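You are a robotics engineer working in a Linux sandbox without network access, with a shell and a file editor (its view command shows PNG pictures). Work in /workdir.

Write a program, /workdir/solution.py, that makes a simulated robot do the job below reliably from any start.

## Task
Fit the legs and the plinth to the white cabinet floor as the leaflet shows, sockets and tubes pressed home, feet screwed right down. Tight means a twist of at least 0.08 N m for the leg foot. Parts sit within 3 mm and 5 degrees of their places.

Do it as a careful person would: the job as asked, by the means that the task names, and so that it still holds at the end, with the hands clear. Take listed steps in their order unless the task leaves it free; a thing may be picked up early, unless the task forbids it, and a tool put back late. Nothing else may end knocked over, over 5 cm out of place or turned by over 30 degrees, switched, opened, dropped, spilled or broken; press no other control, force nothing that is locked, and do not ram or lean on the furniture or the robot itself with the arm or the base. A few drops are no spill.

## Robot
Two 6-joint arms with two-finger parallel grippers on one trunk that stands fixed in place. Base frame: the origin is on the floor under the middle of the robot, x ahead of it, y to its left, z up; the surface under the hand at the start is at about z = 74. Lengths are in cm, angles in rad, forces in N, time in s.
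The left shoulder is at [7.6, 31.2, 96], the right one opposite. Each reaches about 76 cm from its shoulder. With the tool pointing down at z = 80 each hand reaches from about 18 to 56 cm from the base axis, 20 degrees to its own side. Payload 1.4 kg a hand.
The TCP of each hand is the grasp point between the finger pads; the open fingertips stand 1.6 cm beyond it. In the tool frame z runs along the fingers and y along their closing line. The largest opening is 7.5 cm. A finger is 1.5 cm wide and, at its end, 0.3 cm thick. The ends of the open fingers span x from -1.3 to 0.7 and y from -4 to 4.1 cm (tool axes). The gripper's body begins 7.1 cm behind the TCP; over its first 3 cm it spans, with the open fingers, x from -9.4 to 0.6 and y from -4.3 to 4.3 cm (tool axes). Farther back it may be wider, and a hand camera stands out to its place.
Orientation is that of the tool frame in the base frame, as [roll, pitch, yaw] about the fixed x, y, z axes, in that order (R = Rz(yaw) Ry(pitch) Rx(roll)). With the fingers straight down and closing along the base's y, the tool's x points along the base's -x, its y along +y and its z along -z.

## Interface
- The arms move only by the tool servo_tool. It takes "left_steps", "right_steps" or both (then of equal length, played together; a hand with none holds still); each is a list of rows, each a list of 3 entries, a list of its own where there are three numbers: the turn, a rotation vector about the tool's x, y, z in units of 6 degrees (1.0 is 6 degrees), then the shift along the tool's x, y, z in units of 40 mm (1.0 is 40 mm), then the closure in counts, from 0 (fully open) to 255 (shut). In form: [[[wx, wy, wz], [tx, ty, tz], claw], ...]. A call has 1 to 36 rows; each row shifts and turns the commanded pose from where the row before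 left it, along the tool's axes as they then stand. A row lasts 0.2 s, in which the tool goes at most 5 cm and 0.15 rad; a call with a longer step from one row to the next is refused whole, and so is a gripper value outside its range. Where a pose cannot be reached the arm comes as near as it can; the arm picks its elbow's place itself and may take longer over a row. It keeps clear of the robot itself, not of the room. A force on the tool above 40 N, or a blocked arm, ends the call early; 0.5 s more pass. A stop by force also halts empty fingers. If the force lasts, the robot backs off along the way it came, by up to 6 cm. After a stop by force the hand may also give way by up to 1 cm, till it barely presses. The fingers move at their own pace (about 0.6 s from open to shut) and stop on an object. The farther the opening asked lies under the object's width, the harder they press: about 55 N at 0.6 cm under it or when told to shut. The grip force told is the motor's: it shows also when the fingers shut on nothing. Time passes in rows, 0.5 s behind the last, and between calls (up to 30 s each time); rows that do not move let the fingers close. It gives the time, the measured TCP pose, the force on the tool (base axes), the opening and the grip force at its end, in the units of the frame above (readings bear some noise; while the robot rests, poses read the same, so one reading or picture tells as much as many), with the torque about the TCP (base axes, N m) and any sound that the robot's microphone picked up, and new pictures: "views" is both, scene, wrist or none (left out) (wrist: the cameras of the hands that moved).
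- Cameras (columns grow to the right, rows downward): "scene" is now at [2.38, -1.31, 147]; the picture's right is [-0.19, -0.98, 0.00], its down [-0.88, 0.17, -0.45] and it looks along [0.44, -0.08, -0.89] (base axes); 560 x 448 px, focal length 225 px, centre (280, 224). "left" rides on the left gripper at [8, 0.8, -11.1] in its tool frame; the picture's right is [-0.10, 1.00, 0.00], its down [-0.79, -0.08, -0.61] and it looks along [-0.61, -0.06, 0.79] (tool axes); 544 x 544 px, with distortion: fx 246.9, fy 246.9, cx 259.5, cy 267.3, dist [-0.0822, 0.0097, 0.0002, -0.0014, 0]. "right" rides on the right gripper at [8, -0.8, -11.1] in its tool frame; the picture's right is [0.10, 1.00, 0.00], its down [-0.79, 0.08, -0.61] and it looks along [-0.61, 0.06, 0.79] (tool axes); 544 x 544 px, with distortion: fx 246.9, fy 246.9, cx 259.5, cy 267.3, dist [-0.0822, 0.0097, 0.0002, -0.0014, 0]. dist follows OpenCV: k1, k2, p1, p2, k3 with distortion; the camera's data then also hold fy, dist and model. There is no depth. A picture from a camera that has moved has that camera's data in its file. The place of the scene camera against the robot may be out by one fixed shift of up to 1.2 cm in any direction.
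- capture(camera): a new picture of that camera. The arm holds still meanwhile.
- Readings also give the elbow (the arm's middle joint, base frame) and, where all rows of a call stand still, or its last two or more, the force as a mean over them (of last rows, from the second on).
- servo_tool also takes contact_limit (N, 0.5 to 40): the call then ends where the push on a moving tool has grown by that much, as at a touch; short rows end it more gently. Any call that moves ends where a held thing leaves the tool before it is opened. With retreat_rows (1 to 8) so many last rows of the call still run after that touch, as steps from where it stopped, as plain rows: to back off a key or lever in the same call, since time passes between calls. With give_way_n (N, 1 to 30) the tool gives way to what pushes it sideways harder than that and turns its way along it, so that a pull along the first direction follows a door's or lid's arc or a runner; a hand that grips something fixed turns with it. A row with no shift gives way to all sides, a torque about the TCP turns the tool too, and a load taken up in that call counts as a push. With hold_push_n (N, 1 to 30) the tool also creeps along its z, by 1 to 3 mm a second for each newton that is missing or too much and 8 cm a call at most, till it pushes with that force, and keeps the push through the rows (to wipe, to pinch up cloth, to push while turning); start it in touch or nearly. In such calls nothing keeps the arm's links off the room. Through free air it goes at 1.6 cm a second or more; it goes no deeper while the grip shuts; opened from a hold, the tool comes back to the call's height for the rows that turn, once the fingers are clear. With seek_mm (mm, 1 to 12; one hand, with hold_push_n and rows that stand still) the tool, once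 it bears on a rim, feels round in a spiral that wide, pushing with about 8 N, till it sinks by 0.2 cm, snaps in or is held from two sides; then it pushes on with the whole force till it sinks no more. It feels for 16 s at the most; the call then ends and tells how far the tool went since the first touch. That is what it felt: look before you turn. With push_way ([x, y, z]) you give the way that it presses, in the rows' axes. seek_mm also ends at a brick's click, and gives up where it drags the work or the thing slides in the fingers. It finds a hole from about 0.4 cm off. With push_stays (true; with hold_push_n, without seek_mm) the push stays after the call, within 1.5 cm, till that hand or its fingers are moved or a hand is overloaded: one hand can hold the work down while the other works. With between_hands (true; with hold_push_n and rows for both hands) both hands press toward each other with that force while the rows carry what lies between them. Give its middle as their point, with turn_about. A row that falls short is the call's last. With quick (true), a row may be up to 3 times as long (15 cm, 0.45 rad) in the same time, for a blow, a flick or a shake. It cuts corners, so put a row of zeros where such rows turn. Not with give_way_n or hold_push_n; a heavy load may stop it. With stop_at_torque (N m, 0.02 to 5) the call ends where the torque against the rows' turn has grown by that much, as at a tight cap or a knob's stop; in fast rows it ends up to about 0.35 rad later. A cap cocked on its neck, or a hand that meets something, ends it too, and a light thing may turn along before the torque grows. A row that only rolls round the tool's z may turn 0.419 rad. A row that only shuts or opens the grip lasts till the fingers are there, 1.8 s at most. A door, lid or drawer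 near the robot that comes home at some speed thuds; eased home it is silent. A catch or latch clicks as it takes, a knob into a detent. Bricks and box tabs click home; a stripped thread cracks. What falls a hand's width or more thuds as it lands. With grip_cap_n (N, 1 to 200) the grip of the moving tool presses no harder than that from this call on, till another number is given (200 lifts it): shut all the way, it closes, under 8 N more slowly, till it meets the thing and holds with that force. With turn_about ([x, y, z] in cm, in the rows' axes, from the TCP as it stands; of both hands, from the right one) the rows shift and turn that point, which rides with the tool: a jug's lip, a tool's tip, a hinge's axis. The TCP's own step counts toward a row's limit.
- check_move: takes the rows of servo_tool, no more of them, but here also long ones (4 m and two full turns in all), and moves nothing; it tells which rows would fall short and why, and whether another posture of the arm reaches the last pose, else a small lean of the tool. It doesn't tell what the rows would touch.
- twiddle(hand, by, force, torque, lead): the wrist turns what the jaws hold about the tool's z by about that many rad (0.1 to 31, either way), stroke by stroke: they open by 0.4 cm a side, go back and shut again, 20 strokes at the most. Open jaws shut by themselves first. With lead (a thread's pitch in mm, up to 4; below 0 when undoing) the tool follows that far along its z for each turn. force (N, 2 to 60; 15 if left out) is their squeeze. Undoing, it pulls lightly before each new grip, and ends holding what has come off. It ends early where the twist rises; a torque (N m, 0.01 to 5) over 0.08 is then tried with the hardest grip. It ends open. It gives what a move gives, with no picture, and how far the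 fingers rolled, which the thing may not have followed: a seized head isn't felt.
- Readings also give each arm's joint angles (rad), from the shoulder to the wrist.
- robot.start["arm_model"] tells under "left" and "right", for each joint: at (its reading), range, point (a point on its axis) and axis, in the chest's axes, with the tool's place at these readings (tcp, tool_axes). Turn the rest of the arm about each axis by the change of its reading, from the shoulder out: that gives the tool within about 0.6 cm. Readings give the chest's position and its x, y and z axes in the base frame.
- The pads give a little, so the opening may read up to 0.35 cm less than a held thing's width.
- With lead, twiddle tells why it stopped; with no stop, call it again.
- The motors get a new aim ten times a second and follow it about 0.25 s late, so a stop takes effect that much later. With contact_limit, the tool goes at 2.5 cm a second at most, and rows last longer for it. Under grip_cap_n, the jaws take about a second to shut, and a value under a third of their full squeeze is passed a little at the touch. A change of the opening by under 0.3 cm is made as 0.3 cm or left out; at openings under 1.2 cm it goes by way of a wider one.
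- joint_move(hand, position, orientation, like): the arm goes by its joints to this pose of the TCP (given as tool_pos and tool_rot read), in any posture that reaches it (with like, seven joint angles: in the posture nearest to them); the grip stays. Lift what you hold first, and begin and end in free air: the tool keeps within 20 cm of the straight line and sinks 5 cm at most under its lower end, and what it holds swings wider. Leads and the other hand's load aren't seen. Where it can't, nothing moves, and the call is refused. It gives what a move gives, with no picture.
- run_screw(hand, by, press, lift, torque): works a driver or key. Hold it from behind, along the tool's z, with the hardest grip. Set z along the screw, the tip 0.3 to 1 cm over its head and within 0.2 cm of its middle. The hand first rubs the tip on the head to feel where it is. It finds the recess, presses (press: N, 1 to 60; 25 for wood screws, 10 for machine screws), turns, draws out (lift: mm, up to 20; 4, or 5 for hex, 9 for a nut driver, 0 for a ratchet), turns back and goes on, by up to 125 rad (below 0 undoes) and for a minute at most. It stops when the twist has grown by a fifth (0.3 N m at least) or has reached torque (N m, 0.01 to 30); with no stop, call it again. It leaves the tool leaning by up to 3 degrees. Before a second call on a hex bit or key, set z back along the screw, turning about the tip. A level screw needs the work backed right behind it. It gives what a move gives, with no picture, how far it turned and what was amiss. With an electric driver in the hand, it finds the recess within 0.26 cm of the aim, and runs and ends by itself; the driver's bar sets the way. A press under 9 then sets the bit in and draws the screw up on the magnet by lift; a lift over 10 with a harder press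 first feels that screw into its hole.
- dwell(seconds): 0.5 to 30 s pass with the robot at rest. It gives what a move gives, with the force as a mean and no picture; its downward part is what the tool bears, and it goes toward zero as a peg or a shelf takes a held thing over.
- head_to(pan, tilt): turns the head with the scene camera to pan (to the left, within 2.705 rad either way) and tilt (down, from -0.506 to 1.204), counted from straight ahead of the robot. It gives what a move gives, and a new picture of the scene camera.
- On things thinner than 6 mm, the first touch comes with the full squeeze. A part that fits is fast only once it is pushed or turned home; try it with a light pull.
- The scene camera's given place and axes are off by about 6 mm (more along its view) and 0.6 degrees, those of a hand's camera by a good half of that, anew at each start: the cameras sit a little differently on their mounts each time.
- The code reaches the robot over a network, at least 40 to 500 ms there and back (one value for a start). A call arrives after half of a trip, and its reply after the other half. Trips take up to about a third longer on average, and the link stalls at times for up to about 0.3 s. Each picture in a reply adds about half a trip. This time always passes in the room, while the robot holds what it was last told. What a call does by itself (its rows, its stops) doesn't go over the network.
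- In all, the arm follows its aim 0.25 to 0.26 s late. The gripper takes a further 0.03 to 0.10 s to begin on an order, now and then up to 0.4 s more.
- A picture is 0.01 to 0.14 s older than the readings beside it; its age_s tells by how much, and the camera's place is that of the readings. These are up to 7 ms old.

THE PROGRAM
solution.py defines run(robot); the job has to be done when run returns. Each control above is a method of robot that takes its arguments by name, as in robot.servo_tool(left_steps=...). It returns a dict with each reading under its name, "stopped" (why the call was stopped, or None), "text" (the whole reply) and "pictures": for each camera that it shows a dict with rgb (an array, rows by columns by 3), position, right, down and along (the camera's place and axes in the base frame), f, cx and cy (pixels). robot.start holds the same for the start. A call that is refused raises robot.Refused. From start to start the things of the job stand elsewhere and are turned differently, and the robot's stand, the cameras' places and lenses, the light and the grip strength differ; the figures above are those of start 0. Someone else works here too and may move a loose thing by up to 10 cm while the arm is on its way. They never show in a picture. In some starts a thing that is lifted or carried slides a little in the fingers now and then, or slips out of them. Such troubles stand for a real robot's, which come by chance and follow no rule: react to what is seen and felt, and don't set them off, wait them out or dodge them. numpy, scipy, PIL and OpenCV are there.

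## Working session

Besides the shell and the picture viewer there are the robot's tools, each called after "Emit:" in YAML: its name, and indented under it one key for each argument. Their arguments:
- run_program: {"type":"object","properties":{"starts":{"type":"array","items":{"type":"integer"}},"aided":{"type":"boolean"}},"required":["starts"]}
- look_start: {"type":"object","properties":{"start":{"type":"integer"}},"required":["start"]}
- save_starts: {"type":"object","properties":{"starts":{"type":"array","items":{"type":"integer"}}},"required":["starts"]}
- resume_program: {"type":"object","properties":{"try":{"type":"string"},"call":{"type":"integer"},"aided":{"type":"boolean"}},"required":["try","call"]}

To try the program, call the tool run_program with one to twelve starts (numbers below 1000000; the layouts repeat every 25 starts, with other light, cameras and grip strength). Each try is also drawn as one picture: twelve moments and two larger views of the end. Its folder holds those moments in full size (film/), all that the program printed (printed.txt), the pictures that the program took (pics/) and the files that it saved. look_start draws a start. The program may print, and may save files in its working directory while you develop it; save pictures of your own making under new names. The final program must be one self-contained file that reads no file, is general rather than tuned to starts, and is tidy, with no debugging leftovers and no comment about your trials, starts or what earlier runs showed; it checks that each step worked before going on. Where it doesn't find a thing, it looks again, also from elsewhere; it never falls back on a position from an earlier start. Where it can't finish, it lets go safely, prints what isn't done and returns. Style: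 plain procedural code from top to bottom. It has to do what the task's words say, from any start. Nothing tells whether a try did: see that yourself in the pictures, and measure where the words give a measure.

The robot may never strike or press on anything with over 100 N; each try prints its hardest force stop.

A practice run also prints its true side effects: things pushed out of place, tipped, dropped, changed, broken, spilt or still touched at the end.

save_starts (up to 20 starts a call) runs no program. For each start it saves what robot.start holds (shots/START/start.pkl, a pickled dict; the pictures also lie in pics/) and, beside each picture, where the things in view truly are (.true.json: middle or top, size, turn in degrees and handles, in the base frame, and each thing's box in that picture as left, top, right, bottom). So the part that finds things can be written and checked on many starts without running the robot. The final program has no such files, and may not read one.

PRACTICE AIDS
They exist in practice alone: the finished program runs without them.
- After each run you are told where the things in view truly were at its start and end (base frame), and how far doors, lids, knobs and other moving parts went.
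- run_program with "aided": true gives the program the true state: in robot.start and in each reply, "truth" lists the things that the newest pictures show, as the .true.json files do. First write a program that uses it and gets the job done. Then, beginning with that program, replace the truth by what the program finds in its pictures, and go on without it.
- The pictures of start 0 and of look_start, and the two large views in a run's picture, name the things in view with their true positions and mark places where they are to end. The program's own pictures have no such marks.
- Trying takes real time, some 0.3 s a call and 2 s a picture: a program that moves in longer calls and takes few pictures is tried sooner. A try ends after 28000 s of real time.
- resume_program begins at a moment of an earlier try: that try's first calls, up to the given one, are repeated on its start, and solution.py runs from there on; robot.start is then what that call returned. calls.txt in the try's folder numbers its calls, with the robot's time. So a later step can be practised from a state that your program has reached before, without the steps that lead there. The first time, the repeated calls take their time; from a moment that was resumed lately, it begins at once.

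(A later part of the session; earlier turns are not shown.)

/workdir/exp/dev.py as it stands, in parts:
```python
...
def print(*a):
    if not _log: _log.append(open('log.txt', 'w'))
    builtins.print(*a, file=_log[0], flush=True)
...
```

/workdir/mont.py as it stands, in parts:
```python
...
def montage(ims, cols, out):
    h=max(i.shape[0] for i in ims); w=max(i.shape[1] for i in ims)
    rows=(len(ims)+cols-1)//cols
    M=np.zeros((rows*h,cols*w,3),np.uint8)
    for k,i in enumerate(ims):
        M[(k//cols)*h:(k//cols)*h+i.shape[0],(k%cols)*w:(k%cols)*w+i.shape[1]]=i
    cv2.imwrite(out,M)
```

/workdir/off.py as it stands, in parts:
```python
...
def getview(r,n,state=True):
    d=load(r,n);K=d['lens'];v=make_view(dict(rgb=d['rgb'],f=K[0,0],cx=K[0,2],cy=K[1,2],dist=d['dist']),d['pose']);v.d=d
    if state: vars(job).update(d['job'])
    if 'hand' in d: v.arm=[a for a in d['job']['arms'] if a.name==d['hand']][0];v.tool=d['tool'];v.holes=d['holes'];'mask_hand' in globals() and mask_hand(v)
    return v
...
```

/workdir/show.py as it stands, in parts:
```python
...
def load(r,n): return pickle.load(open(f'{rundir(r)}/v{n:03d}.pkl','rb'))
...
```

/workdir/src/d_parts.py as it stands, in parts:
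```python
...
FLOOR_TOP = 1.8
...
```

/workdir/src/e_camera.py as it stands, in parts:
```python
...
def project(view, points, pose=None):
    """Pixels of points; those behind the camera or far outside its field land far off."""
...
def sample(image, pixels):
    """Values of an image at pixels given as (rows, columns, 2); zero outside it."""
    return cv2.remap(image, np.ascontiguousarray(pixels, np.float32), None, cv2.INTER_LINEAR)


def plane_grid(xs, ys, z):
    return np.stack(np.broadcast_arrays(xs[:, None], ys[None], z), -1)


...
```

```bash
cd /workdir && cat exp/boot.py exp/man2.py exp/e10.py exp/e12.py off.py show.py zv.py simplan.py build.py; ls shots/3 shots/3/* | head -30; cat shots/3/pics/*scene*.true.json | head -c 3000
```

```text
def aim(arm,p,tilt=0,side=0,roll=0,az=None):
    p=np.array(p,float);d=p-spot(shoulder_pose(arm));az=np.arctan2(d[1],d[0]) if az is None else az*DEG
    return shift(p)@turn(Z,az)@turn(Y,-tilt*DEG)@turn(X,side*DEG)@turn(Z,roll*DEG)@DOWN
def go(arm,T,pic=False,say=False):
    q=posture(arm,T)
    if np.isnan(q).any(): print('unreachable',spot(T));return False
    follow(arm,swing_path(arm.q,q),picture=pic)
    if say: print(arm.name,'err',(arm.q-q)*1000,step_to(T,tool_pose(arm))[:3]*10)
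    return True
def park(arm): follow(arm,swing_path(arm.q,np.array([arm.side*1.5,.2,-.1,1.3,0,0])),rest=0)
def boot(robot):
    job.robot=Spy(robot);job.arms=[make_arm('left',1),make_arm('right',-1)]
    for a in job.arms: park(a)
    p=job.robot.capture(camera='scene')['pictures']['scene'];v=make_view(p,given_camera(p));F=find_floor(v);v.pose=inv(F)@v.pose;dump(v)
    for a in job.arms:
        a.shoulder=inv(F)@a.root
        for p,t,s,r in [([0,0,20],10,0,0),([-4,0,14],20,15,70),([-4,0,14],20,-15,-70),([-4,a.side*6,10],40,0,0)]:
            while np.isnan(posture(a,aim(a,p,t,s,r))).any(): p=np.array(p)+unit((spot(a.shoulder)-p)*[1,1,0])
            go(a,aim(a,p,t,s,r),True,True);v=hand_view(a);print('   holes',v.holes,a.errors[:6]/DEG,a.errors[6:9],a.errors[12:15],np.sqrt(np.diag(a.doubt))[12:15])
        park(a)
    return job.arms

def spread(t,r): return np.diag(np.r_[t,np.array(r)*DEG])[np.r_[t,r]>0]
def part(arm): return tool_pose(arm)@arm.grip
def show(arm,goal,tag=''):
    d=step_to(goal,part(arm));print(f'[{DEV.calls}] {tag} mm',(d[:3]*10).round(1),'deg',(d[3:]/DEG).round(1),'F',np.array(arm.reply[arm.name+'_force']),'M',arm.reply[arm.name+'_moment'][2],'w',arm.opening)
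def press(arm,T,forces,point):
    q=posture(arm,T,0)
    cmds=[]
    for f in forces:
        arm.effort=effort_for(arm,q,np.r_[f,0,0,0][:6],point);cmds.append(motor_command(arm,q,np.zeros(6),arm.effort))
    send(arm,cmds)
def versus(kind,P):
    c=spot(P,kind.middle);t=near_truth(kind.name,c)
    return 'no truth' if t is None else f'truth {t[0]} yaw {t[1]} tilt {t[2]} est-truth mm {((c-t[0])*10).round(1)}'
def regrip(arm):
    v=hand_view(arm);P0=v.tool@arm.grip;R=v.tool[:3,:3]
    P,sh,ln=fit(v,arm.load.kind,P0,spread([.1,.1,.05],[0,0,2]));print('  in hand',(step_to(P0,P)*[10,10,10,57,57,57]).round(1),'%.2f %.1f'%(sh,ln),'holes',v.holes,'v',DEV.n-1,versus(arm.load.kind,P))
    arm.grip=inv(v.tool)@P;return v
def take(th,plan):
    arm=plan.arm;T=plan.pick;arm.claw=closure(plan.opening)
    travel(arm,shift(HOVER*Z)@T,picture=True);v=hand_view(arm)
    P,sh,ln=fit(v,th.kind,th.pose,spread([.3,.3,.01],[0,0,3]),[th]);print('take',th.kind.name,arm.name,'tilt %.0f'%(lean(T@DOWN)/DEG),'moves',plan.moves,'%.2f %.1f'%(sh,ln),versus(th.kind,P))
    T=P@inv(th.pose)@T;th.pose=P
    glide(arm,T);set_fingers(arm,0,4);print('  width',arm.opening,(step_to(T,tool_pose(arm))*[10,10,10,57,57,57]).round(1))
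    arm.load=th;job.things=[t for t in job.things if t is not th]
    off=spot(inv(tool_pose(arm))@T)*[1,0,1];arm.grip=shift(off)@plan.grip
    glide(arm,shift(HOVER*Z)@T,rest=0)
def release(arm,rise=HOVER):
    th=arm.load;th.pose=part(arm);arm.load=None;job.things.append(th)
    set_fingers(arm,th.kind.width+2,3);glide(arm,shift(rise*Z)@tool_pose(arm),picture=True);hand_view(arm);print('  released v',DEV.n-1,'call',DEV.calls,versus(th.kind,th.pose))
def bring(th,G):
    while True:
        plan=plan_carry(th,G);arm=plan.arm;take(th,plan)
        c=strain(arm,plan.places@inv(arm.grip),np.where(plan.to_go==0,th.kind.entry+2,HOVER))*np.where(plan.to_go==0,2,1)+plan.to_go
        k=c.argmin() if plan.moves==1 else np.where(plan.to_go==0,np.inf,c).argmin();P=plan.places[k]
        if plan.to_go[k]==0:
            travel(arm,shift((th.kind.entry+2)*Z)@P@inv(arm.grip),picture=True);regrip(arm);print('  hover call',DEV.calls,'tilt %.0f'%(lean(tool_pose(arm)@DOWN)/DEG));return arm,P
        travel(arm,shift(HOVER*Z)@P@inv(arm.grip),picture=True);regrip(arm)
        glide(arm,shift(-.15*Z)@P@inv(arm.grip),3);show(arm,P,'down');release(arm);th.pose=P
def seek(arm,f,mm=5):
    r=job.robot.servo_tool(**{arm.name+'_steps':[[[0,0,0],[0,0,0],arm.claw]]*3},hold_push_n=f,seek_mm=mm,push_way=(tool_pose(arm)[:3,:3].T@-Z).tolist())
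    print('  seek',r['stopped'][28:80] if r['stopped'] else None,'t',r['clock']-arm.reply['clock']);arm.effort=np.zeros(6);read_arm(arm,r);take_up_command(arm)
def insert(arm,P):
    k=arm.load.kind;T=lambda z: shift(z*Z)@P@inv(arm.grip)
    glide(arm,T(k.entry-.2),2.5);show(arm,P,'land')
    press(arm,T(k.entry-.4),[[0,0,-2],[0,0,-5],[0,0,-5]],spot(arm.grip));show(arm,P,'5N')
    seek(arm,12);show(arm,P,'seek')
    Q=shift(step_to(P,part(arm))[:3]*[1,1,0])@T(0)
    press(arm,Q,[[0,0,-f] for f in (5,10,14,17,20,20)],spot(arm.grip));show(arm,P,'20N')
    if k is SOCKET: press(arm,Q,[[0,0,-f] for f in (25,30,30)],spot(arm.grip));show(arm,P,'30N')
    press(arm,Q,[[0,0,-f] for f in (10,0,0)],spot(arm.grip));show(arm,P,'0N')
def seed(s):
    import json,glob
    th={}
    for f in glob.glob(f'/workdir/shots/{s}/pics/*.true.json'):
        for t in json.load(open(f))['things']: th[(t['name'],tuple(t['centre']))]=t
    job.things=[true_thing(t,DEV.F) for t in th.values() if t['name'] in KINDS];job.bench=true_bench(DEV.F)
def nearest(kind): return min([t for t in job.things if t.kind is kind and not t.fitted],key=lambda t:norm(middle(t)))
def run(robot):
    job.things=[];L,R=boot(robot);seed(10)
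    for kind in (SOCKET,TUBE):
        for leg in (0,1,2):
            th=nearest(kind);arm,P=bring(th,true_goals(kind,leg));insert(arm,P);release(arm);th.pose=P;th.fitted=True
def run(robot):
    job.robot=Spy(robot);job.arms=[make_arm('left',1),make_arm('right',-1)];job.things=[]
    p=robot.start['pictures']['scene'];v=make_view(p,given_camera(p));F=find_floor(v);v.pose=inv(F)@v.pose;dump(v)
    for a in job.arms: a.shoulder=inv(F)@a.root
    for a in job.arms[::-1]:
        s=a.side;sh=spot(a.shoulder)
        views=[([-2,4*s,22],10,0,0),([-4,0,16],20,15*s,60*s),([-4,0,16],20,-15*s,-60*s),([-4,s*6,14],40,0,0),
          ([sh[0]+44,s*25,22],5,0,0),([sh[0]+24,s*25,22],0,0,0),([sh[0]+30,s*48,22],0,0,0)]
        for p,t,sd,r in views:
            while np.isnan(posture(a,aim(a,p,t,sd,r))).any() and t<50: t+=3
            go(a,aim(a,p,t,sd,r),True,True);v=hand_view(a);print('   t',t,'holes',v.holes,DEV.clock)
        follow(a,swing_path(a.q,rest_posture(a)),rest=0)
    p=job.robot.capture(camera='scene')['pictures']['scene'];dump(make_view(p,inv(F)@given_camera(p)))
import build,pickle,json,time,sys,glob
from show import load,rundir,img,montage
exec(build.source())
np.set_printoptions(precision=2,suppress=True,linewidth=200)
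def getview(r,n,state=True):
    d=load(r,n);K=d['lens'];v=make_view(dict(rgb=d['rgb'],f=K[0,0],cx=K[0,2],cy=K[1,2],dist=d['dist']),d['pose']);v.d=d
    if state: vars(job).update(d['job'])
    if 'hand' in d: v.arm=[a for a in d['job']['arms'] if a.name==d['hand']][0];v.tool=d['tool'];v.holes=d['holes'];'mask_hand' in globals() and mask_hand(v)
    return v
def zoom(v,c,half=3.5,N=400,gamma=.7):
    o=spot(v.pose);z=unit(np.array(c,float)-o);x=unit(np.cross(z,Z+1e-3*X));y=np.cross(z,x)
    w=SimpleNamespace(pose=frame(x,y,z,o),dist=np.zeros(5));f=N/2/half*norm(c-o);w.lens=np.array([[f,0,N/2],[0,f,N/2],[0,0,1]])
    g=(np.arange(N)-N/2)/f;P=o+10*(z+g[None,:,None]*x+g[:,None,None]*y)
    im=cv2.remap(v.rgb,project(v,P).astype(np.float32),None,cv2.INTER_CUBIC);lo,hi=np.percentile(im,[.5,99.9])
    w.im=np.ascontiguousarray((np.clip((im-lo*.9)/(hi-lo*.9),0,1)**gamma*255).astype(np.uint8)[:,:,::-1]);return w
def dots(w,P,col=(0,0,255)):
    for u in project(w,np.array(P,float).reshape(-1,3)): cv2.circle(w.im,tuple((np.clip(u,-1e4,1e4)*16).astype(int).tolist()),12,col,-1,cv2.LINE_AA,4)
def ortho(v,z,x0,x1,y0,y1,ppc,grid=5):
    xs=np.arange(x1,x0,-1/ppc);ys=np.arange(y1,y0,-1/ppc)
    im=sample(v.rgb,project(v,plane_grid(xs,ys,z)));im=np.ascontiguousarray(((im/255).clip(0,1)**.75*255).astype(np.uint8)[:,:,::-1])
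    for x in np.arange(np.ceil(x0/grid)*grid,x1,grid):
        cv2.putText(im,'%g'%x,(0,int((x1-x)*ppc)+4),0,.35,(255,0,0))
        for y in np.arange(np.ceil(y0/grid)*grid,y1,grid): cv2.circle(im,(int(round((y1-y)*ppc)),int(round((x1-x)*ppc))),1,(0,0,255),-1)
    for y in np.arange(np.ceil(y0/grid)*grid,y1,grid): cv2.putText(im,'%g'%y,(int((y1-y)*ppc)-10,10),0,.35,(255,0,0))
    return im

def draw(w,kind,T,col=(0,0,255)): dots(w,apply(T,outline(kind,spot(inv(T),spot(w.pose)))[:,:3]),col)
import pickle,sys,cv2,glob,numpy as np
from mont import montage
def rundir(r): return sorted(glob.glob(f'/workdir/runs/{r}*'))[-1]
def load(r,n): return pickle.load(open(f'{rundir(r)}/v{n:03d}.pkl','rb'))
def img(r,n,crop=True):
    d=load(r,n);im=d['rgb'][:,:,::-1]
    if 'hand' in d: im=im[::-1,::-1][140 if crop else 0:]
    im=im.copy();cv2.putText(im,f"{n} {d['tag']}",(5,16),0,.5,(0,0,255));return im
if __name__=='__main__':
    montage([img(sys.argv[1],int(n)) for n in sys.argv[2:]],3,'v/a.png')
from off import *
# zv.py RUN half n n n : zoom on the TCP
ims=[]
for n in sys.argv[3:]:
    v=getview(sys.argv[1],int(n));w=zoom(v,spot(v.tool,[0,0,2]),float(sys.argv[2]),400,.7)
    cv2.putText(w.im,f"{n} c{v.d['call']} {v.d['tag']}",(5,16),0,.5,(0,0,255));ims.append(w.im)
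montage(ims,4 if len(ims)>6 or len(ims)==4 else min(3,len(ims)),'v/a.png')
import build,pickle,json,time,sys,glob,builtins
exec(build.source(['exp/dev.py']));print=builtins.print
for s in map(int,sys.argv[1:]) if sys.argv[1:] else range(25):
    th={}
    for f in glob.glob(f'shots/{s}/pics/*.true.json'):
        for t in json.load(open(f))['things']: th[(t['name'],tuple(t['centre']))]=t
    pl=[t for t in th.values() if t['name']=='plinth board'][0];F=np.array([pl['centre'][0]+.5,pl['centre'][1]+41.6,74])
    job.robot=SimpleNamespace(start=pickle.load(open(f'shots/{s}/start.pkl','rb')));job.arms=[make_arm('left',1),make_arm('right',-1)]
    for a in job.arms: a.shoulder=shift(-F)@a.root
    job.things=[true_thing(t,F) for t in th.values() if t['name'] in KINDS];job.bench=true_bench(F)
    out=[];t0=time.time()
    for kind,n in ((SOCKET,4),(TUBE,4),(CLIP,2),(FOOT,4),(PLINTH,1)):
        out.append('|')
        for leg in range(n):
            G=true_goals(kind,leg);C=sorted([t for t in job.things if t.kind is kind and not t.fitted],key=lambda t:middle(t)[0])
            for t in C:
                p=plan_carry(t,G)
                if p: out.append(f'{p.moves}{p.arm.name[0]}{p.cost:.0f}');break
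            else:
                if not C: out.append('?');continue
                out.append('X(%.0f,%.0f)'%tuple((middle(t)+F)[:2]))
            t.pose=G[0];t.fitted=True
    print(s,F[:2],' '.join(out),'%.0fs'%(time.time()-t0),flush=True)
import sys,glob
def source(extra=()):
    return ''.join(open(f).read() for f in sorted(glob.glob('/workdir/src/*.py'))+list(extra))
if __name__=='__main__':
    extra=(['exp/dev.py']+[a for a in sys.argv[1:] if a!='dev']) if len(sys.argv)>1 else []
    s=source(extra); compile(s,'solution.py','exec'); open('solution.py','w').write(s); print(s.count('\n'),'lines')
shots/3/start.pkl

shots/3:
pics
start.pkl

shots/3/pics:
000_left.json
000_left.png
000_left.true.json
000_right.json
000_right.png
000_right.true.json
000_scene.json
000_scene.png
000_scene.true.json
{"time_s": 0.0, "things": [{"name": "plinth clip", "centre": [54.0, -37.7, 75.7], "size": [4.1, 5.4, 3.4], "yaw": 24.0, "tilt": 0, "foot_top_z": [74.0, 77.4], "box": [329, 169, 343, 182]}, {"name": "plinth clip", "centre": [61.5, -47.1, 75.7], "size": [4.1, 5.4, 3.4], "yaw": -69.0, "tilt": 0, "foot_top_z": [74.0, 77.4], "box": [344, 148, 358, 163]}, {"name": "plinth board", "centre": [44.0, -55.6, 78.9], "size": [30.0, 2.3, 9.8], "yaw": -180.0, "tilt": 0, "foot_top_z": [74.0, 83.8], "box": [372, 140, 427, 220]}, {"name": "leg socket", "centre": [30.3, 10.0, 75.6], "size": [5.8, 5.8, 3.1], "yaw": 58.0, "tilt": 0, "foot_top_z": [74.0, 77.1], "box": [213, 251, 236, 272]}, {"name": "leg tube", "centre": [62.8, 10.0, 75.6], "size": [3.2, 3.2, 8.4], "yaw": 45.0, "tilt": 90, "foot_top_z": [74.0, 77.2], "box": [201, 175, 223, 191]}, {"name": "leg foot", "centre": [48.5, -47.2, 75.7], "size": [4.8, 4.8, 3.4], "yaw": -168.0, "tilt": 0, "foot_top_z": [74.0, 77.4], "box": [360, 172, 373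, 185]}, {"name": "leg socket", "centre": [30.4, 19.7, 75.6], "size": [5.8, 5.8, 3.1], "yaw": -94.0, "tilt": 0, "foot_top_z": [74.0, 77.1], "box": [185, 258, 204, 278]}, {"name": "leg tube", "centre": [54.0, 9.6, 75.6], "size": [3.2, 3.2, 8.4], "yaw": -73.0, "tilt": 90, "foot_top_z": [74.0, 77.2], "box": [204, 192, 228, 209]}, {"name": "leg foot", "centre": [26.7, -41.8, 75.7], "size": [4.8, 4.8, 3.4], "yaw": -33.0, "tilt": 56, "foot_top_z": [72.4, 79.0], "box": [371, 227, 387, 241]}, {"name": "leg socket", "centre": [45.6, 13.5, 75.6], "size": [5.8, 5.8, 3.1], "yaw": 176.0, "tilt": 0, "foot_top_z": [74.0, 77.1], "box": [200, 215, 217, 232]}, {"name": "leg tube", "centre": [57.0, 19.7, 75.6], "size": [3.2, 3.2, 8.4], "yaw": 150.0, "tilt": 90, "foot_top_z": [74.0, 77.2], "box": [179, 188, 197, 210]}, {"name": "leg foot", "centre": [26.9, -35.1, 75.7], "size": [4.8, 4.8, 3.4], "yaw": 170.0, "tilt": 0, "foot_top_z": [74.0, 77.4], "box": [353, 228, 368, 243]}, {"name": "leg socket", "centre": [41.1, 24.2, 75.6], "size": [5.8, 5.8, 3.1], "yaw": 96.0, "tilt": 0, "foot_top_z": [74.0, 77.1], "box": [168, 232, 188, 252]}, {"name": "leg tube", "centre": [43.7, 35.2, 75.6], "size": [3.2, 3.2, 8.4], "yaw": -57.0, "tilt": 90, "foot_top_z": [74.0, 77.2], "box": [129, 231, 157, 254]}, {"name": "leg foot", "centre": [52.5, -64.9, 75.7], "size": [4.8, 4.8, 3.4], "yaw": -64.0, "tilt": 0, "foot_top_z": [74.0, 77.4]}, {"name": "cabinet floor", "centre": [44.5, -14.0, 74.9], "size": [30.0, 26.0, 1.8], "yaw": -90.0, "tilt": 0, "foot_top_z": [74.0, 75.8], "box": [238, 172, 337, 251]}]}
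```

View /workdir/start0/pics/000_scene.png

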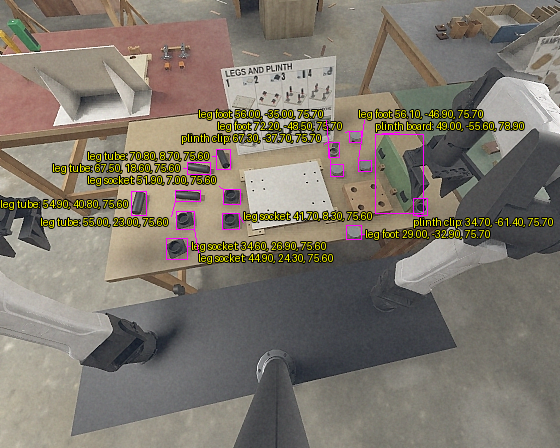

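```bash
cd /workdir && python3 show.py 015_start19 5 6 7 12 13 14 && cp v/a.png v/b.png && python3 show.py 015_start4 5 6 7 12 13 14; cat mont.py
```

```text
import cv2, numpy as np, sys
def montage(ims, cols, out):
    h=max(i.shape[0] for i in ims); w=max(i.shape[1] for i in ims)
    rows=(len(ims)+cols-1)//cols
    M=np.zeros((rows*h,cols*w,3),np.uint8)
    for k,i in enumerate(ims):
        M[(k//cols)*h:(k//cols)*h+i.shape[0],(k%cols)*w:(k%cols)*w+i.shape[1]]=i
    cv2.imwrite(out,M)
```

View /workdir/v/b.png

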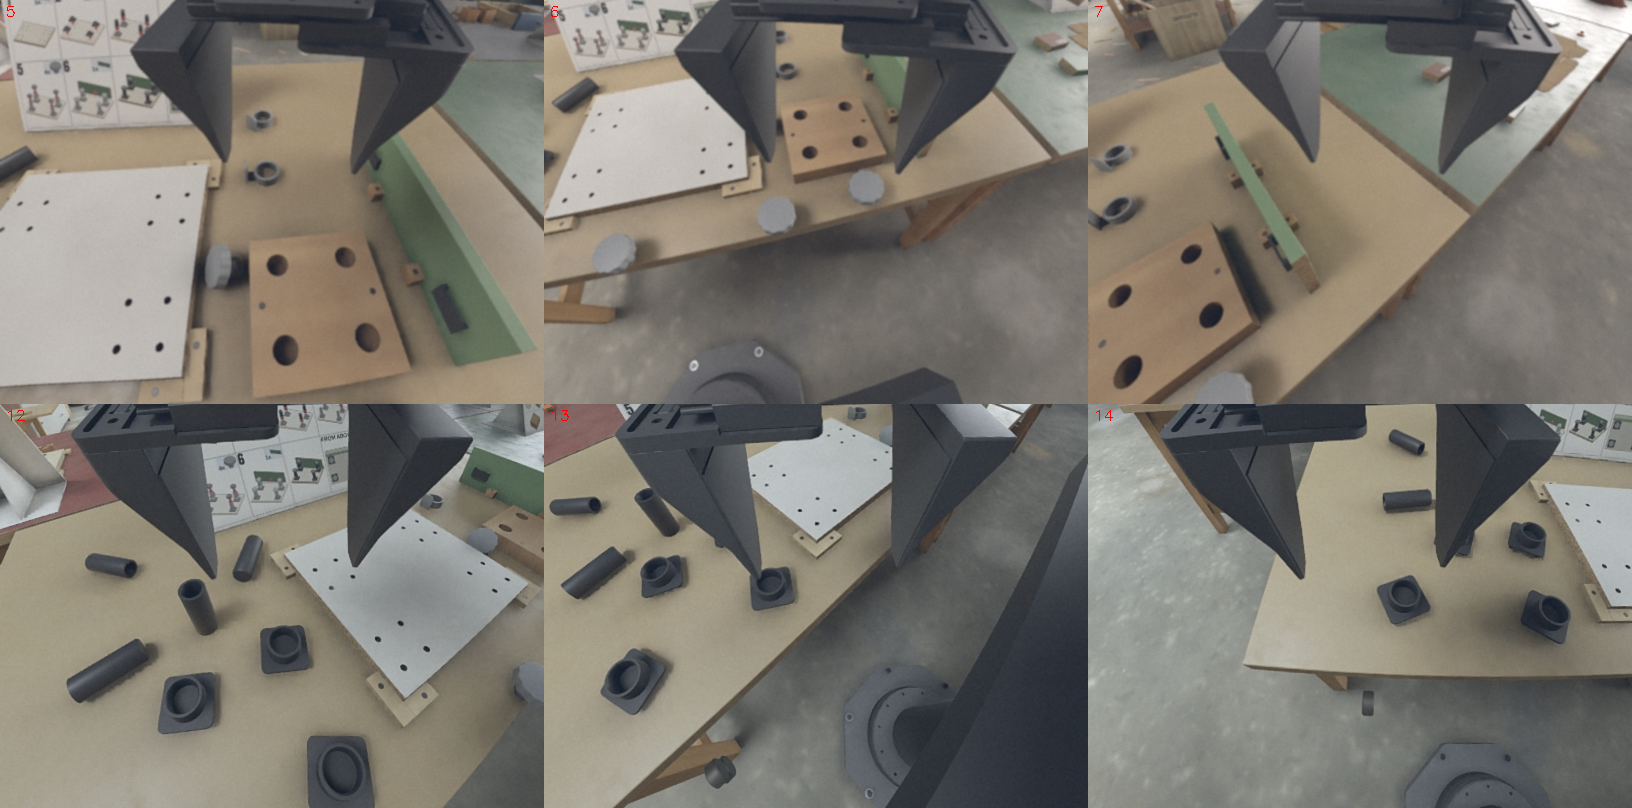

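View /workdir/v/a.png

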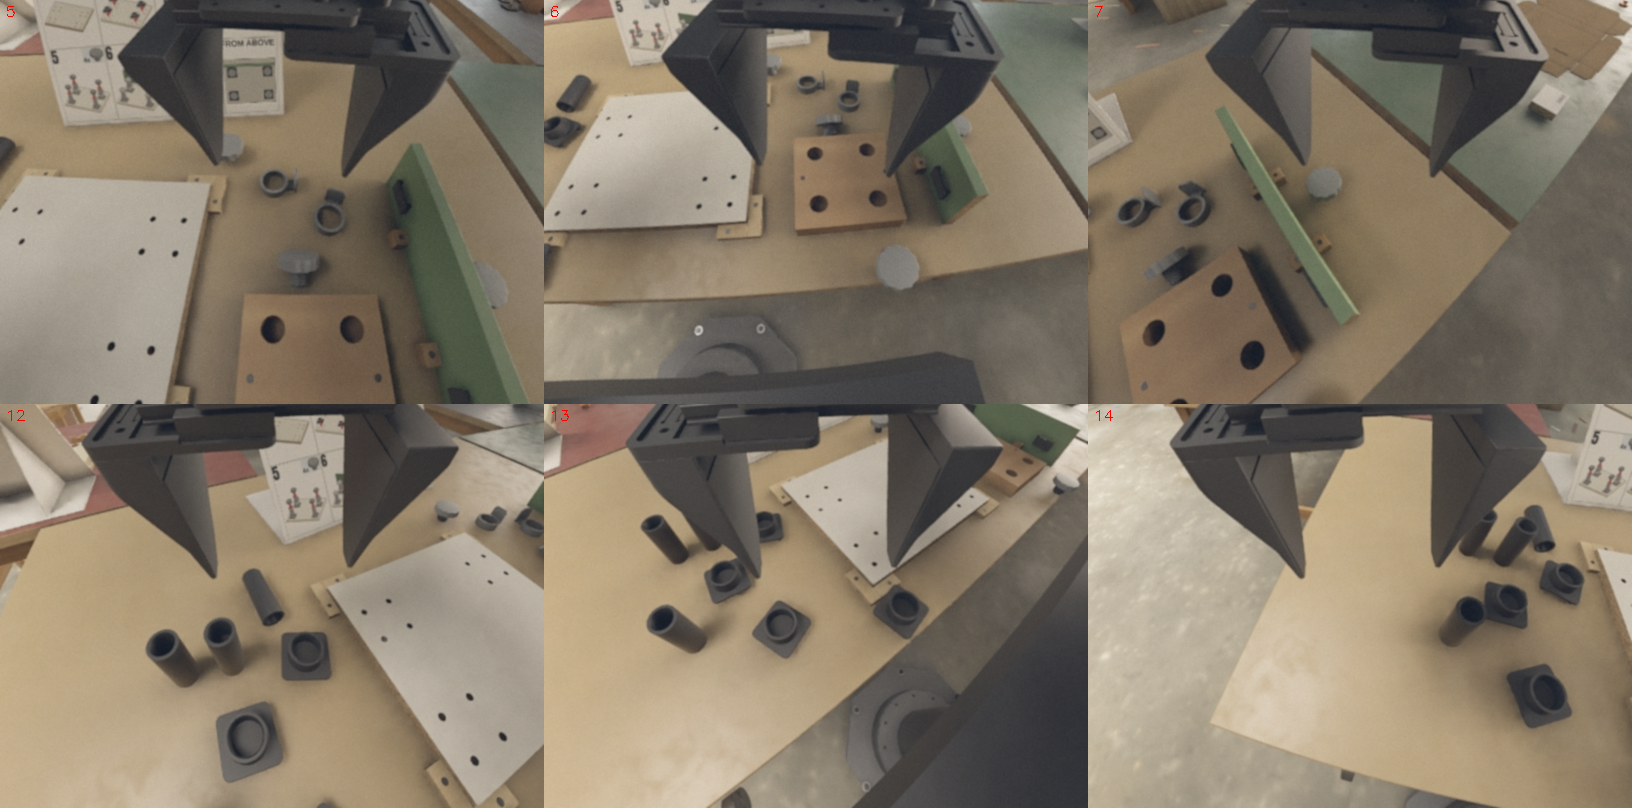

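```bash
cd /workdir
cat > t.py <<'E'
from off import *
exec(open('exp/dev.py').read().split('KINDS =')[0].split('import builtins')[0])
def col(v,P):
    P=np.array(P,float);u=project(v,P)[None];ok=sample(v.free,u)[0]>.99
    return np.median(sample(v.rgb,u)[0][ok],0) if ok.any() else np.full(3,np.nan)
f=lambda c,w:'%4.2f %5.2f %5.2f |'%((c/w).mean(),np.log(c[0]/w[0]/(c[2]/w[2])),np.log(c[0]/w[0]/(c[1]/w[1])))
print('            white | table | block | plinth | foot')
for s in (4,6,8,9,13,16,19,20):
  for n in (15,5,12):
    v=getview(f'015_start{s}',n);w=col(v,[[x,y,1.8] for x in (-10,0,10) for y in (-14,-6,6,14)])
    feet=[np.array(t['centre'])-v.d['F']+[0,0,1.7] for t in v.d['truth'] if t['name']=='leg foot' and t['tilt']<5] or [[0,0,99]]
    print(s,n,w,f(col(v,[[x,y,0] for x in (-18,-5,5,15) for y in (-19,19,25)]),w),f(col(v,[[-8,-28.5,3],[-12,-28.5,3],[-4,-28.5,3]]),w),f(col(v,[[x,-41.15,7.5] for x in (-12,-6,0,6,12)]),w),f(col(v,feet),w))
for s in range(25):
    th={}
    for fn in glob.glob(f'shots/{s}/pics/*.true.json'):
        for t in json.load(open(fn))['things']: th[(t['name'],tuple(t['centre']))]=t
    pl=[t for t in th.values() if t['name']=='plinth board'][0];F=np.array([pl['centre'][0]+.5,pl['centre'][1]+41.6,74])
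    print(s,F[:2],'feet',' '.join('(%.0f,%.0f,%.1f t%d)'%(*(t['centre']-F),t['tilt']) for t in th.values() if t['name']=='leg foot'),'tubes',[t['tilt'] for t in th.values() if t['name']=='leg tube'])
E
python3 t.py; python3 -c "
import cv2
from mont import montage
montage([cv2.imread(f'shots/{s}/pics/000_scene.png')[40:340,60:500] for s in (1,2,5,7,9,10,11,12,13,17,21,22)],4,'v/a.png')"
```

```text
            white | table | block | plinth | foot
4 15 [192.17 180.49 165.58] 0.67  0.27  0.10 | 0.60  0.34  0.18 | 0.47 -0.00 -0.17 | 0.67 -0.05 -0.08 |
4 5 [174.12 167.25 155.02] 0.70  0.24  0.09 | 0.59  0.32  0.16 | 0.46  0.02 -0.17 | 0.69 -0.03 -0.00 |
4 12 [174.49 165.12 152.01] 0.77  0.23  0.08 |  nan   nan   nan |  nan   nan   nan | 0.86 -0.04 -0.01 |
6 15 [184.36 187.68 181.4 ] 0.68  0.17  0.07 | 0.58  0.30  0.15 | 0.43  0.01 -0.18 | 0.65 -0.07 -0.05 |
6 5 [219.12 223.15 218.25] 0.74  0.23  0.09 | 0.61  0.32  0.16 | 0.44  0.05 -0.16 | 0.64 -0.05 -0.02 |
6 12 [202.73 202.59 192.92] 0.78  0.21  0.08 |  nan   nan   nan | 0.49  0.01 -0.15 | 0.55 -0.09 -0.04 |
8 15 [158.58 158.82 155.72] 0.65  0.19  0.08 | 0.65  0.34  0.15 | 0.49  0.02 -0.18 | 0.59 -0.04 -0.09 |
8 5 [180.6  177.81 173.1 ] 0.76  0.22  0.08 | 0.67  0.33  0.16 | 0.48  0.04 -0.15 | 0.58 -0.08 -0.04 |
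8 12 [169.28 167.27 160.31] 0.80  0.19  0.08 |  nan   nan   nan |  nan   nan   nan |  nan   nan   nan |
9 15 [172.81 173.08 167.15] 0.72  0.23  0.10 | 0.66  0.37  0.16 | 0.53  0.03 -0.17 | 0.65 -0.08 -0.04 |
9 5 [194.35 193.34 186.3 ] 0.76  0.23  0.09 |  nan   nan   nan | 0.51  0.07 -0.16 |  nan   nan   nan |
9 12 [165.78 164.62 155.62] 0.85  0.25  0.09 |  nan   nan   nan |  nan   nan   nan |  nan   nan   nan |
13 15 [150.73 147.72 141.27] 0.67  0.22  0.08 | 0.49  0.24  0.15 | 0.41 -0.05 -0.18 | 0.75 -0.07 -0.04 |
13 5 [133.7  137.98 134.51] 0.68  0.24  0.10 |  nan   nan   nan | 0.41 -0.04 -0.19 |  nan   nan   nan |
13 12 [150.64 150.55 145.64] 0.67  0.11  0.06 |  nan   nan   nan |  nan   nan   nan |  nan   nan   nan |
16 15 [148.52 155.43 155.52] 0.68  0.18  0.07 | 0.50  0.21  0.13 | 0.38 -0.06 -0.19 | 0.60 -0.11 -0.03 |
16 5 [154.11 148.11 140.91] 0.61  0.21  0.09 | 0.53  0.25  0.13 | 0.40 -0.01 -0.17 | 0.51 -0.11 -0.05 |
16 12 [162.43 164.56 160.88] 0.72  0.24  0.08 | 0.67  0.05  0.04 | 0.42 -0.03 -0.16 | 0.77 -0.06 -0.01 |
19 15 [199.3  190.44 181.69] 0.71  0.20  0.08 | 0.64  0.35  0.16 | 0.51  0.04 -0.16 | 0.71 -0.07 -0.03 |
19 5 [189.97 186.12 180.12] 0.55  0.22  0.10 | 0.67  0.34  0.17 | 0.49  0.04 -0.14 |  nan   nan   nan |
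19 12 [166.17 172.17 171.89] 0.77  0.22  0.08 | 0.68  0.30  0.15 | 0.54  0.03 -0.17 |  nan   nan   nan |
20 15 [147.18 146.21 139.84] 0.60  0.19  0.08 | 0.53  0.27  0.14 | 0.40 -0.11 -0.19 | 0.75 -0.09 -0.03 |
20 5 [136.71 132.59 122.91] 0.58  0.18  0.08 | 0.52  0.24  0.15 | 0.43 -0.09 -0.19 | 0.77 -0.10 -0.03 |
20 12 [144.72 143.56 135.35] 0.55  0.19  0.09 |  nan   nan   nan | 0.43 -0.10 -0.17 | 0.93 -0.06 -0.01 |
0 [ 49.5 -14. ] feet (23,-34,1.7 t0) (7,-33,1.7 t0) (-20,-19,1.7 t0) (6,-21,1.7 t0) tubes [90, 90, 90, 90]
1 [44.5  1. ] feet (8,-29,1.7 t0) (-1,-52,1.7 t0) (-18,-15,1.7 t0) (2,-27,1.7 t58) tubes [90, 90, 90, 90]
2 [49.5 -4. ] feet (-0,-49,1.7 t0) (7,-22,1.7 t0) (-21,-30,1.7 t0) (4,-35,1.7 t0) tubes [90, 90, 90, 90]
3 [ 44.5 -14. ] feet (4,-33,1.7 t0) (-18,-28,1.7 t56) (-18,-21,1.7 t0) (8,-51,1.7 t0) tubes [90, 90, 90, 90]
4 [44.5 -9. ] feet (19,-17,1.7 t0) (2,-27,1.7 t58) (-20,-33,1.7 t0) tubes [90, 0, 0, 0]
5 [44.5 -9. ] feet (18,-4,1.7 t0) (-16,-50,1.7 t0) (-17,-32,1.7 t58) (-6,-53,1.7 t0) tubes [90, 0, 90, 90]
6 [ 44.5 -14. ] feet (8,-35,1.7 t0) (-1,-52,1.7 t0) (-7,-37,2.0 t18) (-18,-18,1.7 t0) tubes [90, 90, 90, 90]
7 [ 54.5 -14. ] feet (6,-28,1.7 t0) (-16,-19,1.7 t0) (-18,-3,1.7 t0) (-18,-34,1.7 t0) tubes [90, 90, 90, 90]
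8 [44.5 -4. ] feet (2,-36,1.7 t0) (-18,-20,1.7 t56) (-12,-38,1.7 t58) (15,-48,1.7 t0) tubes [90, 90, 90, 90]
9 [ 39.5 -14. ] feet (-5,-19,1.7 t58) (-4,-32,2.5 t0) (-17,-17,1.7 t0) (-12,-32,2.5 t0) tubes [0, 0, 90, 90]
10 [39.5  1. ] feet (-11,-51,1.7 t0) (23,-17,1.7 t0) (11,-26,1.7 t0) (-18,-12,1.7 t0) tubes [90, 0, 90, 90]
11 [49.5 -4. ] feet (-4,-25,2.5 t0) (-18,-34,1.7 t58) (-20,-8,1.7 t0) (-18,-18,1.7 t0) tubes [90, 90, 90, 90]
12 [ 39.5 -19. ] feet (6,-20,1.7 t0) (-7,-20,1.7 t58) (-17,-6,1.7 t0) tubes [90, 90, 90, 90]
13 [ 39.5 -14. ] feet (-18,-15,1.7 t0) (2,-32,1.7 t58) (-18,-21,1.7 t58) (-14,-48,1.7 t0) tubes [90, 0, 90, 90]
14 [ 49.5 -14. ] feet (14,-23,1.7 t0) (-18,-11,1.7 t0) (17,-33,1.7 t0) tubes [90, 0, 90, 90]
15 [44.5 -4. ] feet (4,-21,1.7 t0) (16,-22,1.7 t0) (-17,-26,1.7 t58) (2,-35,1.7 t58) tubes [90, 0, 90, 90]
16 [ 54.5 -14. ] feet (-4,-25,2.5 t0) (-18,2,1.7 t0) (-18,-22,1.7 t58) (2,-34,1.7 t0) tubes [90, 90, 90, 90]
17 [ 49.5 -14. ] feet (-18,-10,1.7 t0) (2,-26,1.7 t58) (-10,-52,1.7 t0) (-18,-23,1.7 t0) tubes [90, 0, 90, 90]
18 [49.5  1. ] feet (9,-24,1.7 t0) (21,-23,1.7 t0) (-18,-16,1.7 t0) (-18,-35,1.7 t0) tubes [90, 90, 90, 90]
19 [ 54.5 -14. ] feet (-3,-19,1.7 t58) (-20,2,1.7 t0) (-20,-19,1.7 t0) (-19,-31,1.7 t0) tubes [90, 0, 90, 90]
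20 [49.5 -9. ] feet (7,-24,1.7 t0) (-14,-20,1.8 t51) (17,-33,1.7 t0) (-8,-53,1.7 t0) tubes [90, 90, 90, 90]
21 [ 44.5 -14. ] feet (21,-33,1.7 t0) (-4,-19,1.7 t58) (-18,-25,1.7 t0) (10,-20,1.7 t0) tubes [90, 90, 90, 90]
22 [ 39.5 -14. ] feet (1,-25,1.7 t56) (-18,-17,1.7 t0) (-12,-32,2.5 t0) tubes [90, 90, 90, 90]
23 [ 44.5 -14. ] feet (-19,-16,1.7 t0) (15,-29,1.7 t0) (12,-22,1.7 t0) (1,-53,1.7 t0) tubes [90, 90, 90, 90]
24 [49.5 -9. ] feet (-0,-19,1.7 t58) (8,-22,1.7 t0) (-18,-4,1.7 t0) (-7,-51,1.7 t0) tubes [90, 90, 90, 90]
```

View /workdir/v/a.png

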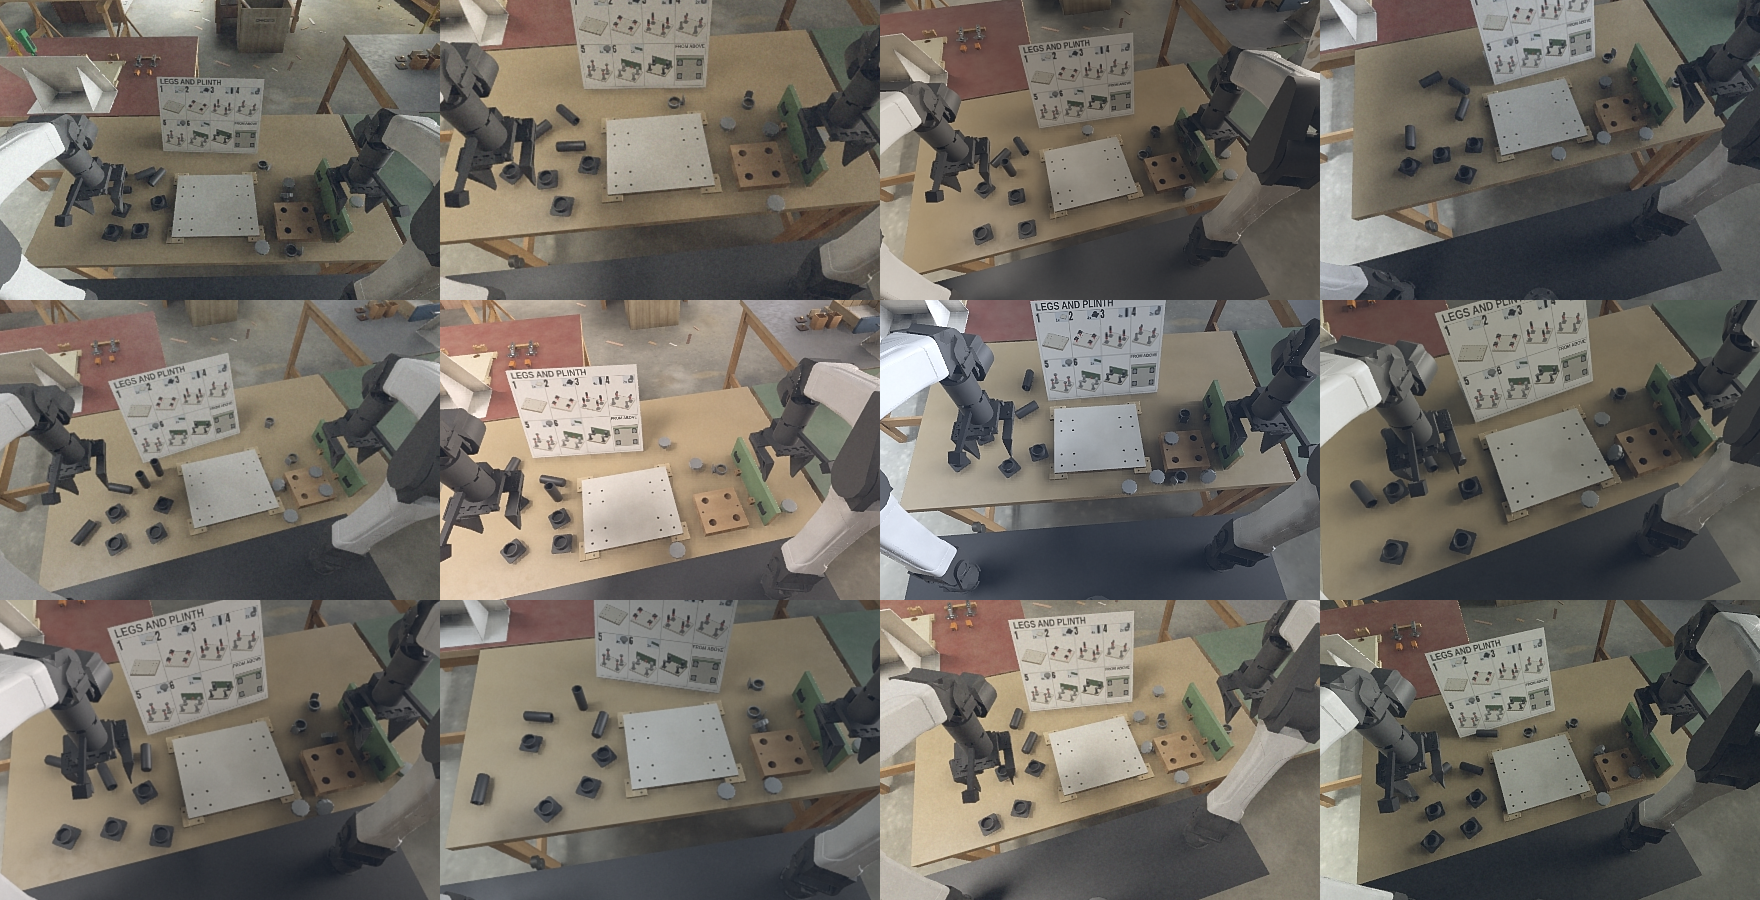

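```bash
cd /workdir && cat > t.py <<'E'
from off import *
CELL=.2
MAP=plane_grid(np.arange(-28,40,CELL),np.arange(-68,68,CELL),FLOOR_TOP)
ims=[]
for s,n,wn in ((4,5,1),(4,14,8),(13,12,8),(13,6,1),(20,5,1),(20,15,15),(8,6,1),(16,12,8)):
    v=getview(f'015_start{s}',wn);u=project(v,plane_grid(np.arange(-12,12.),np.arange(-14,14.),1.8));w=np.median(sample(v.rgb,u)[sample(v.free,u)>.99],0)
    v=getview(f'015_start{s}',n);u=project(v,MAP);c=np.log(sample(cv2.GaussianBlur(v.rgb,(0,0),.8),u)+1)-np.log(w+1);free=sample(v.free,u)>.99
    warm=c[...,0]-c[...,2]
    im=cv2.applyColorMap((np.clip((warm+.1)/.4,0,1)*255).astype(np.uint8),cv2.COLORMAP_JET)*free[...,None]
    ims.append(im[::-1,::-1].astype(np.uint8))
montage(ims,2,'v/a.png')
E
python3 t.py
```

```text
(no output)
```

View /workdir/v/a.png

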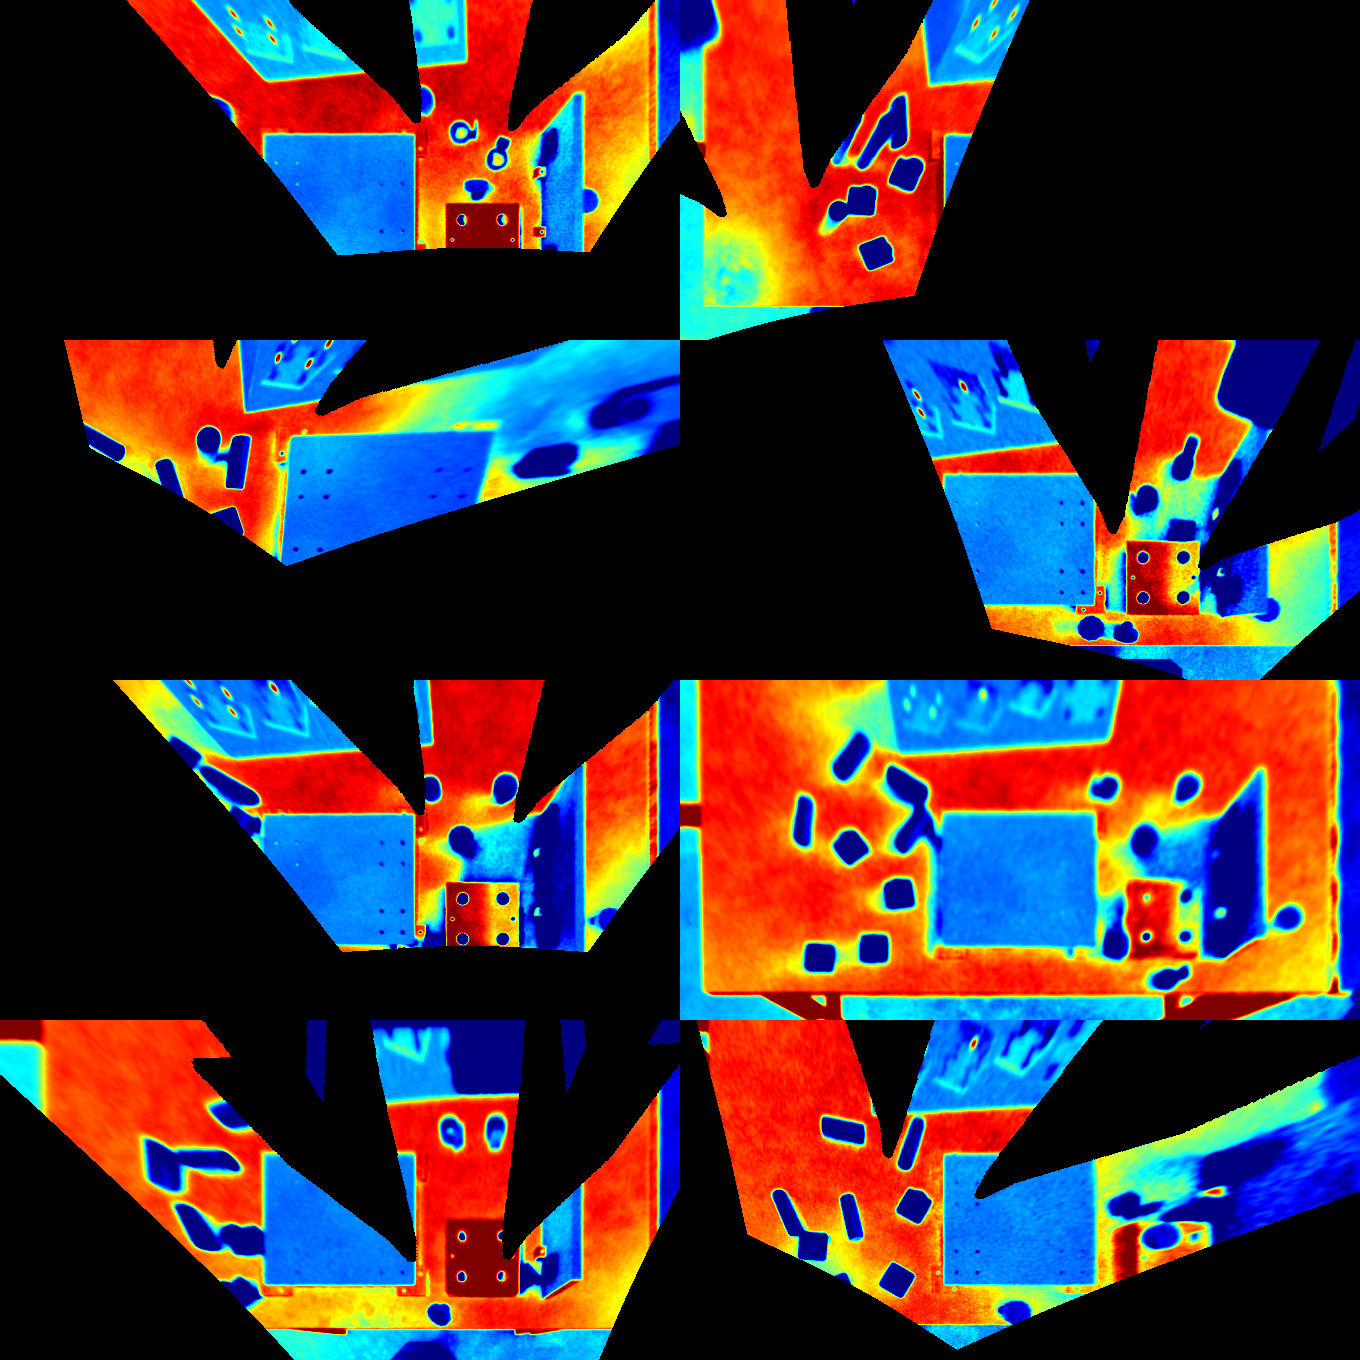

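```bash
cd /workdir && cat > t.py <<'E'
from off import *
ims=[]
for s,n,wn in ((20,5,1),(13,6,1),(16,5,1),(4,14,8)):
    v=getview(f'015_start{s}',wn);u=project(v,plane_grid(np.arange(-12,12.),np.arange(-14,14.),1.8));w=np.median(sample(v.rgb,u)[sample(v.free,u)>.99],0)
    v=getview(f'015_start{s}',n);c=cv2.GaussianBlur(v.rgb,(0,0),1)/w
    im=(np.clip(c*.9,0,1)**.7*255*(.6+.4*v.free[...,None])).astype(np.uint8)[::-1,::-1,::-1]
    sc=np.full((544,272,3),255,np.uint8);L=np.log(c[v.free>0][::3]);col=im[::-1,::-1][v.free>0][::3]
    x=np.clip((L[:,0]-L[:,2]+.5)*270,0,271).astype(int);y=np.clip(-L.mean(1)*140+30,0,300).astype(int);sc[y,x]=col
    y=np.clip(420+(L[:,1]-.6*L[:,0]-.4*L[:,2])*500,300,543).astype(int);sc[y,x]=col;sc[:,135]=0
    ims.append(np.hstack([im,sc]))
montage(ims,2,'v/a.png')
E
python3 t.py
```

```text
(no output)
```

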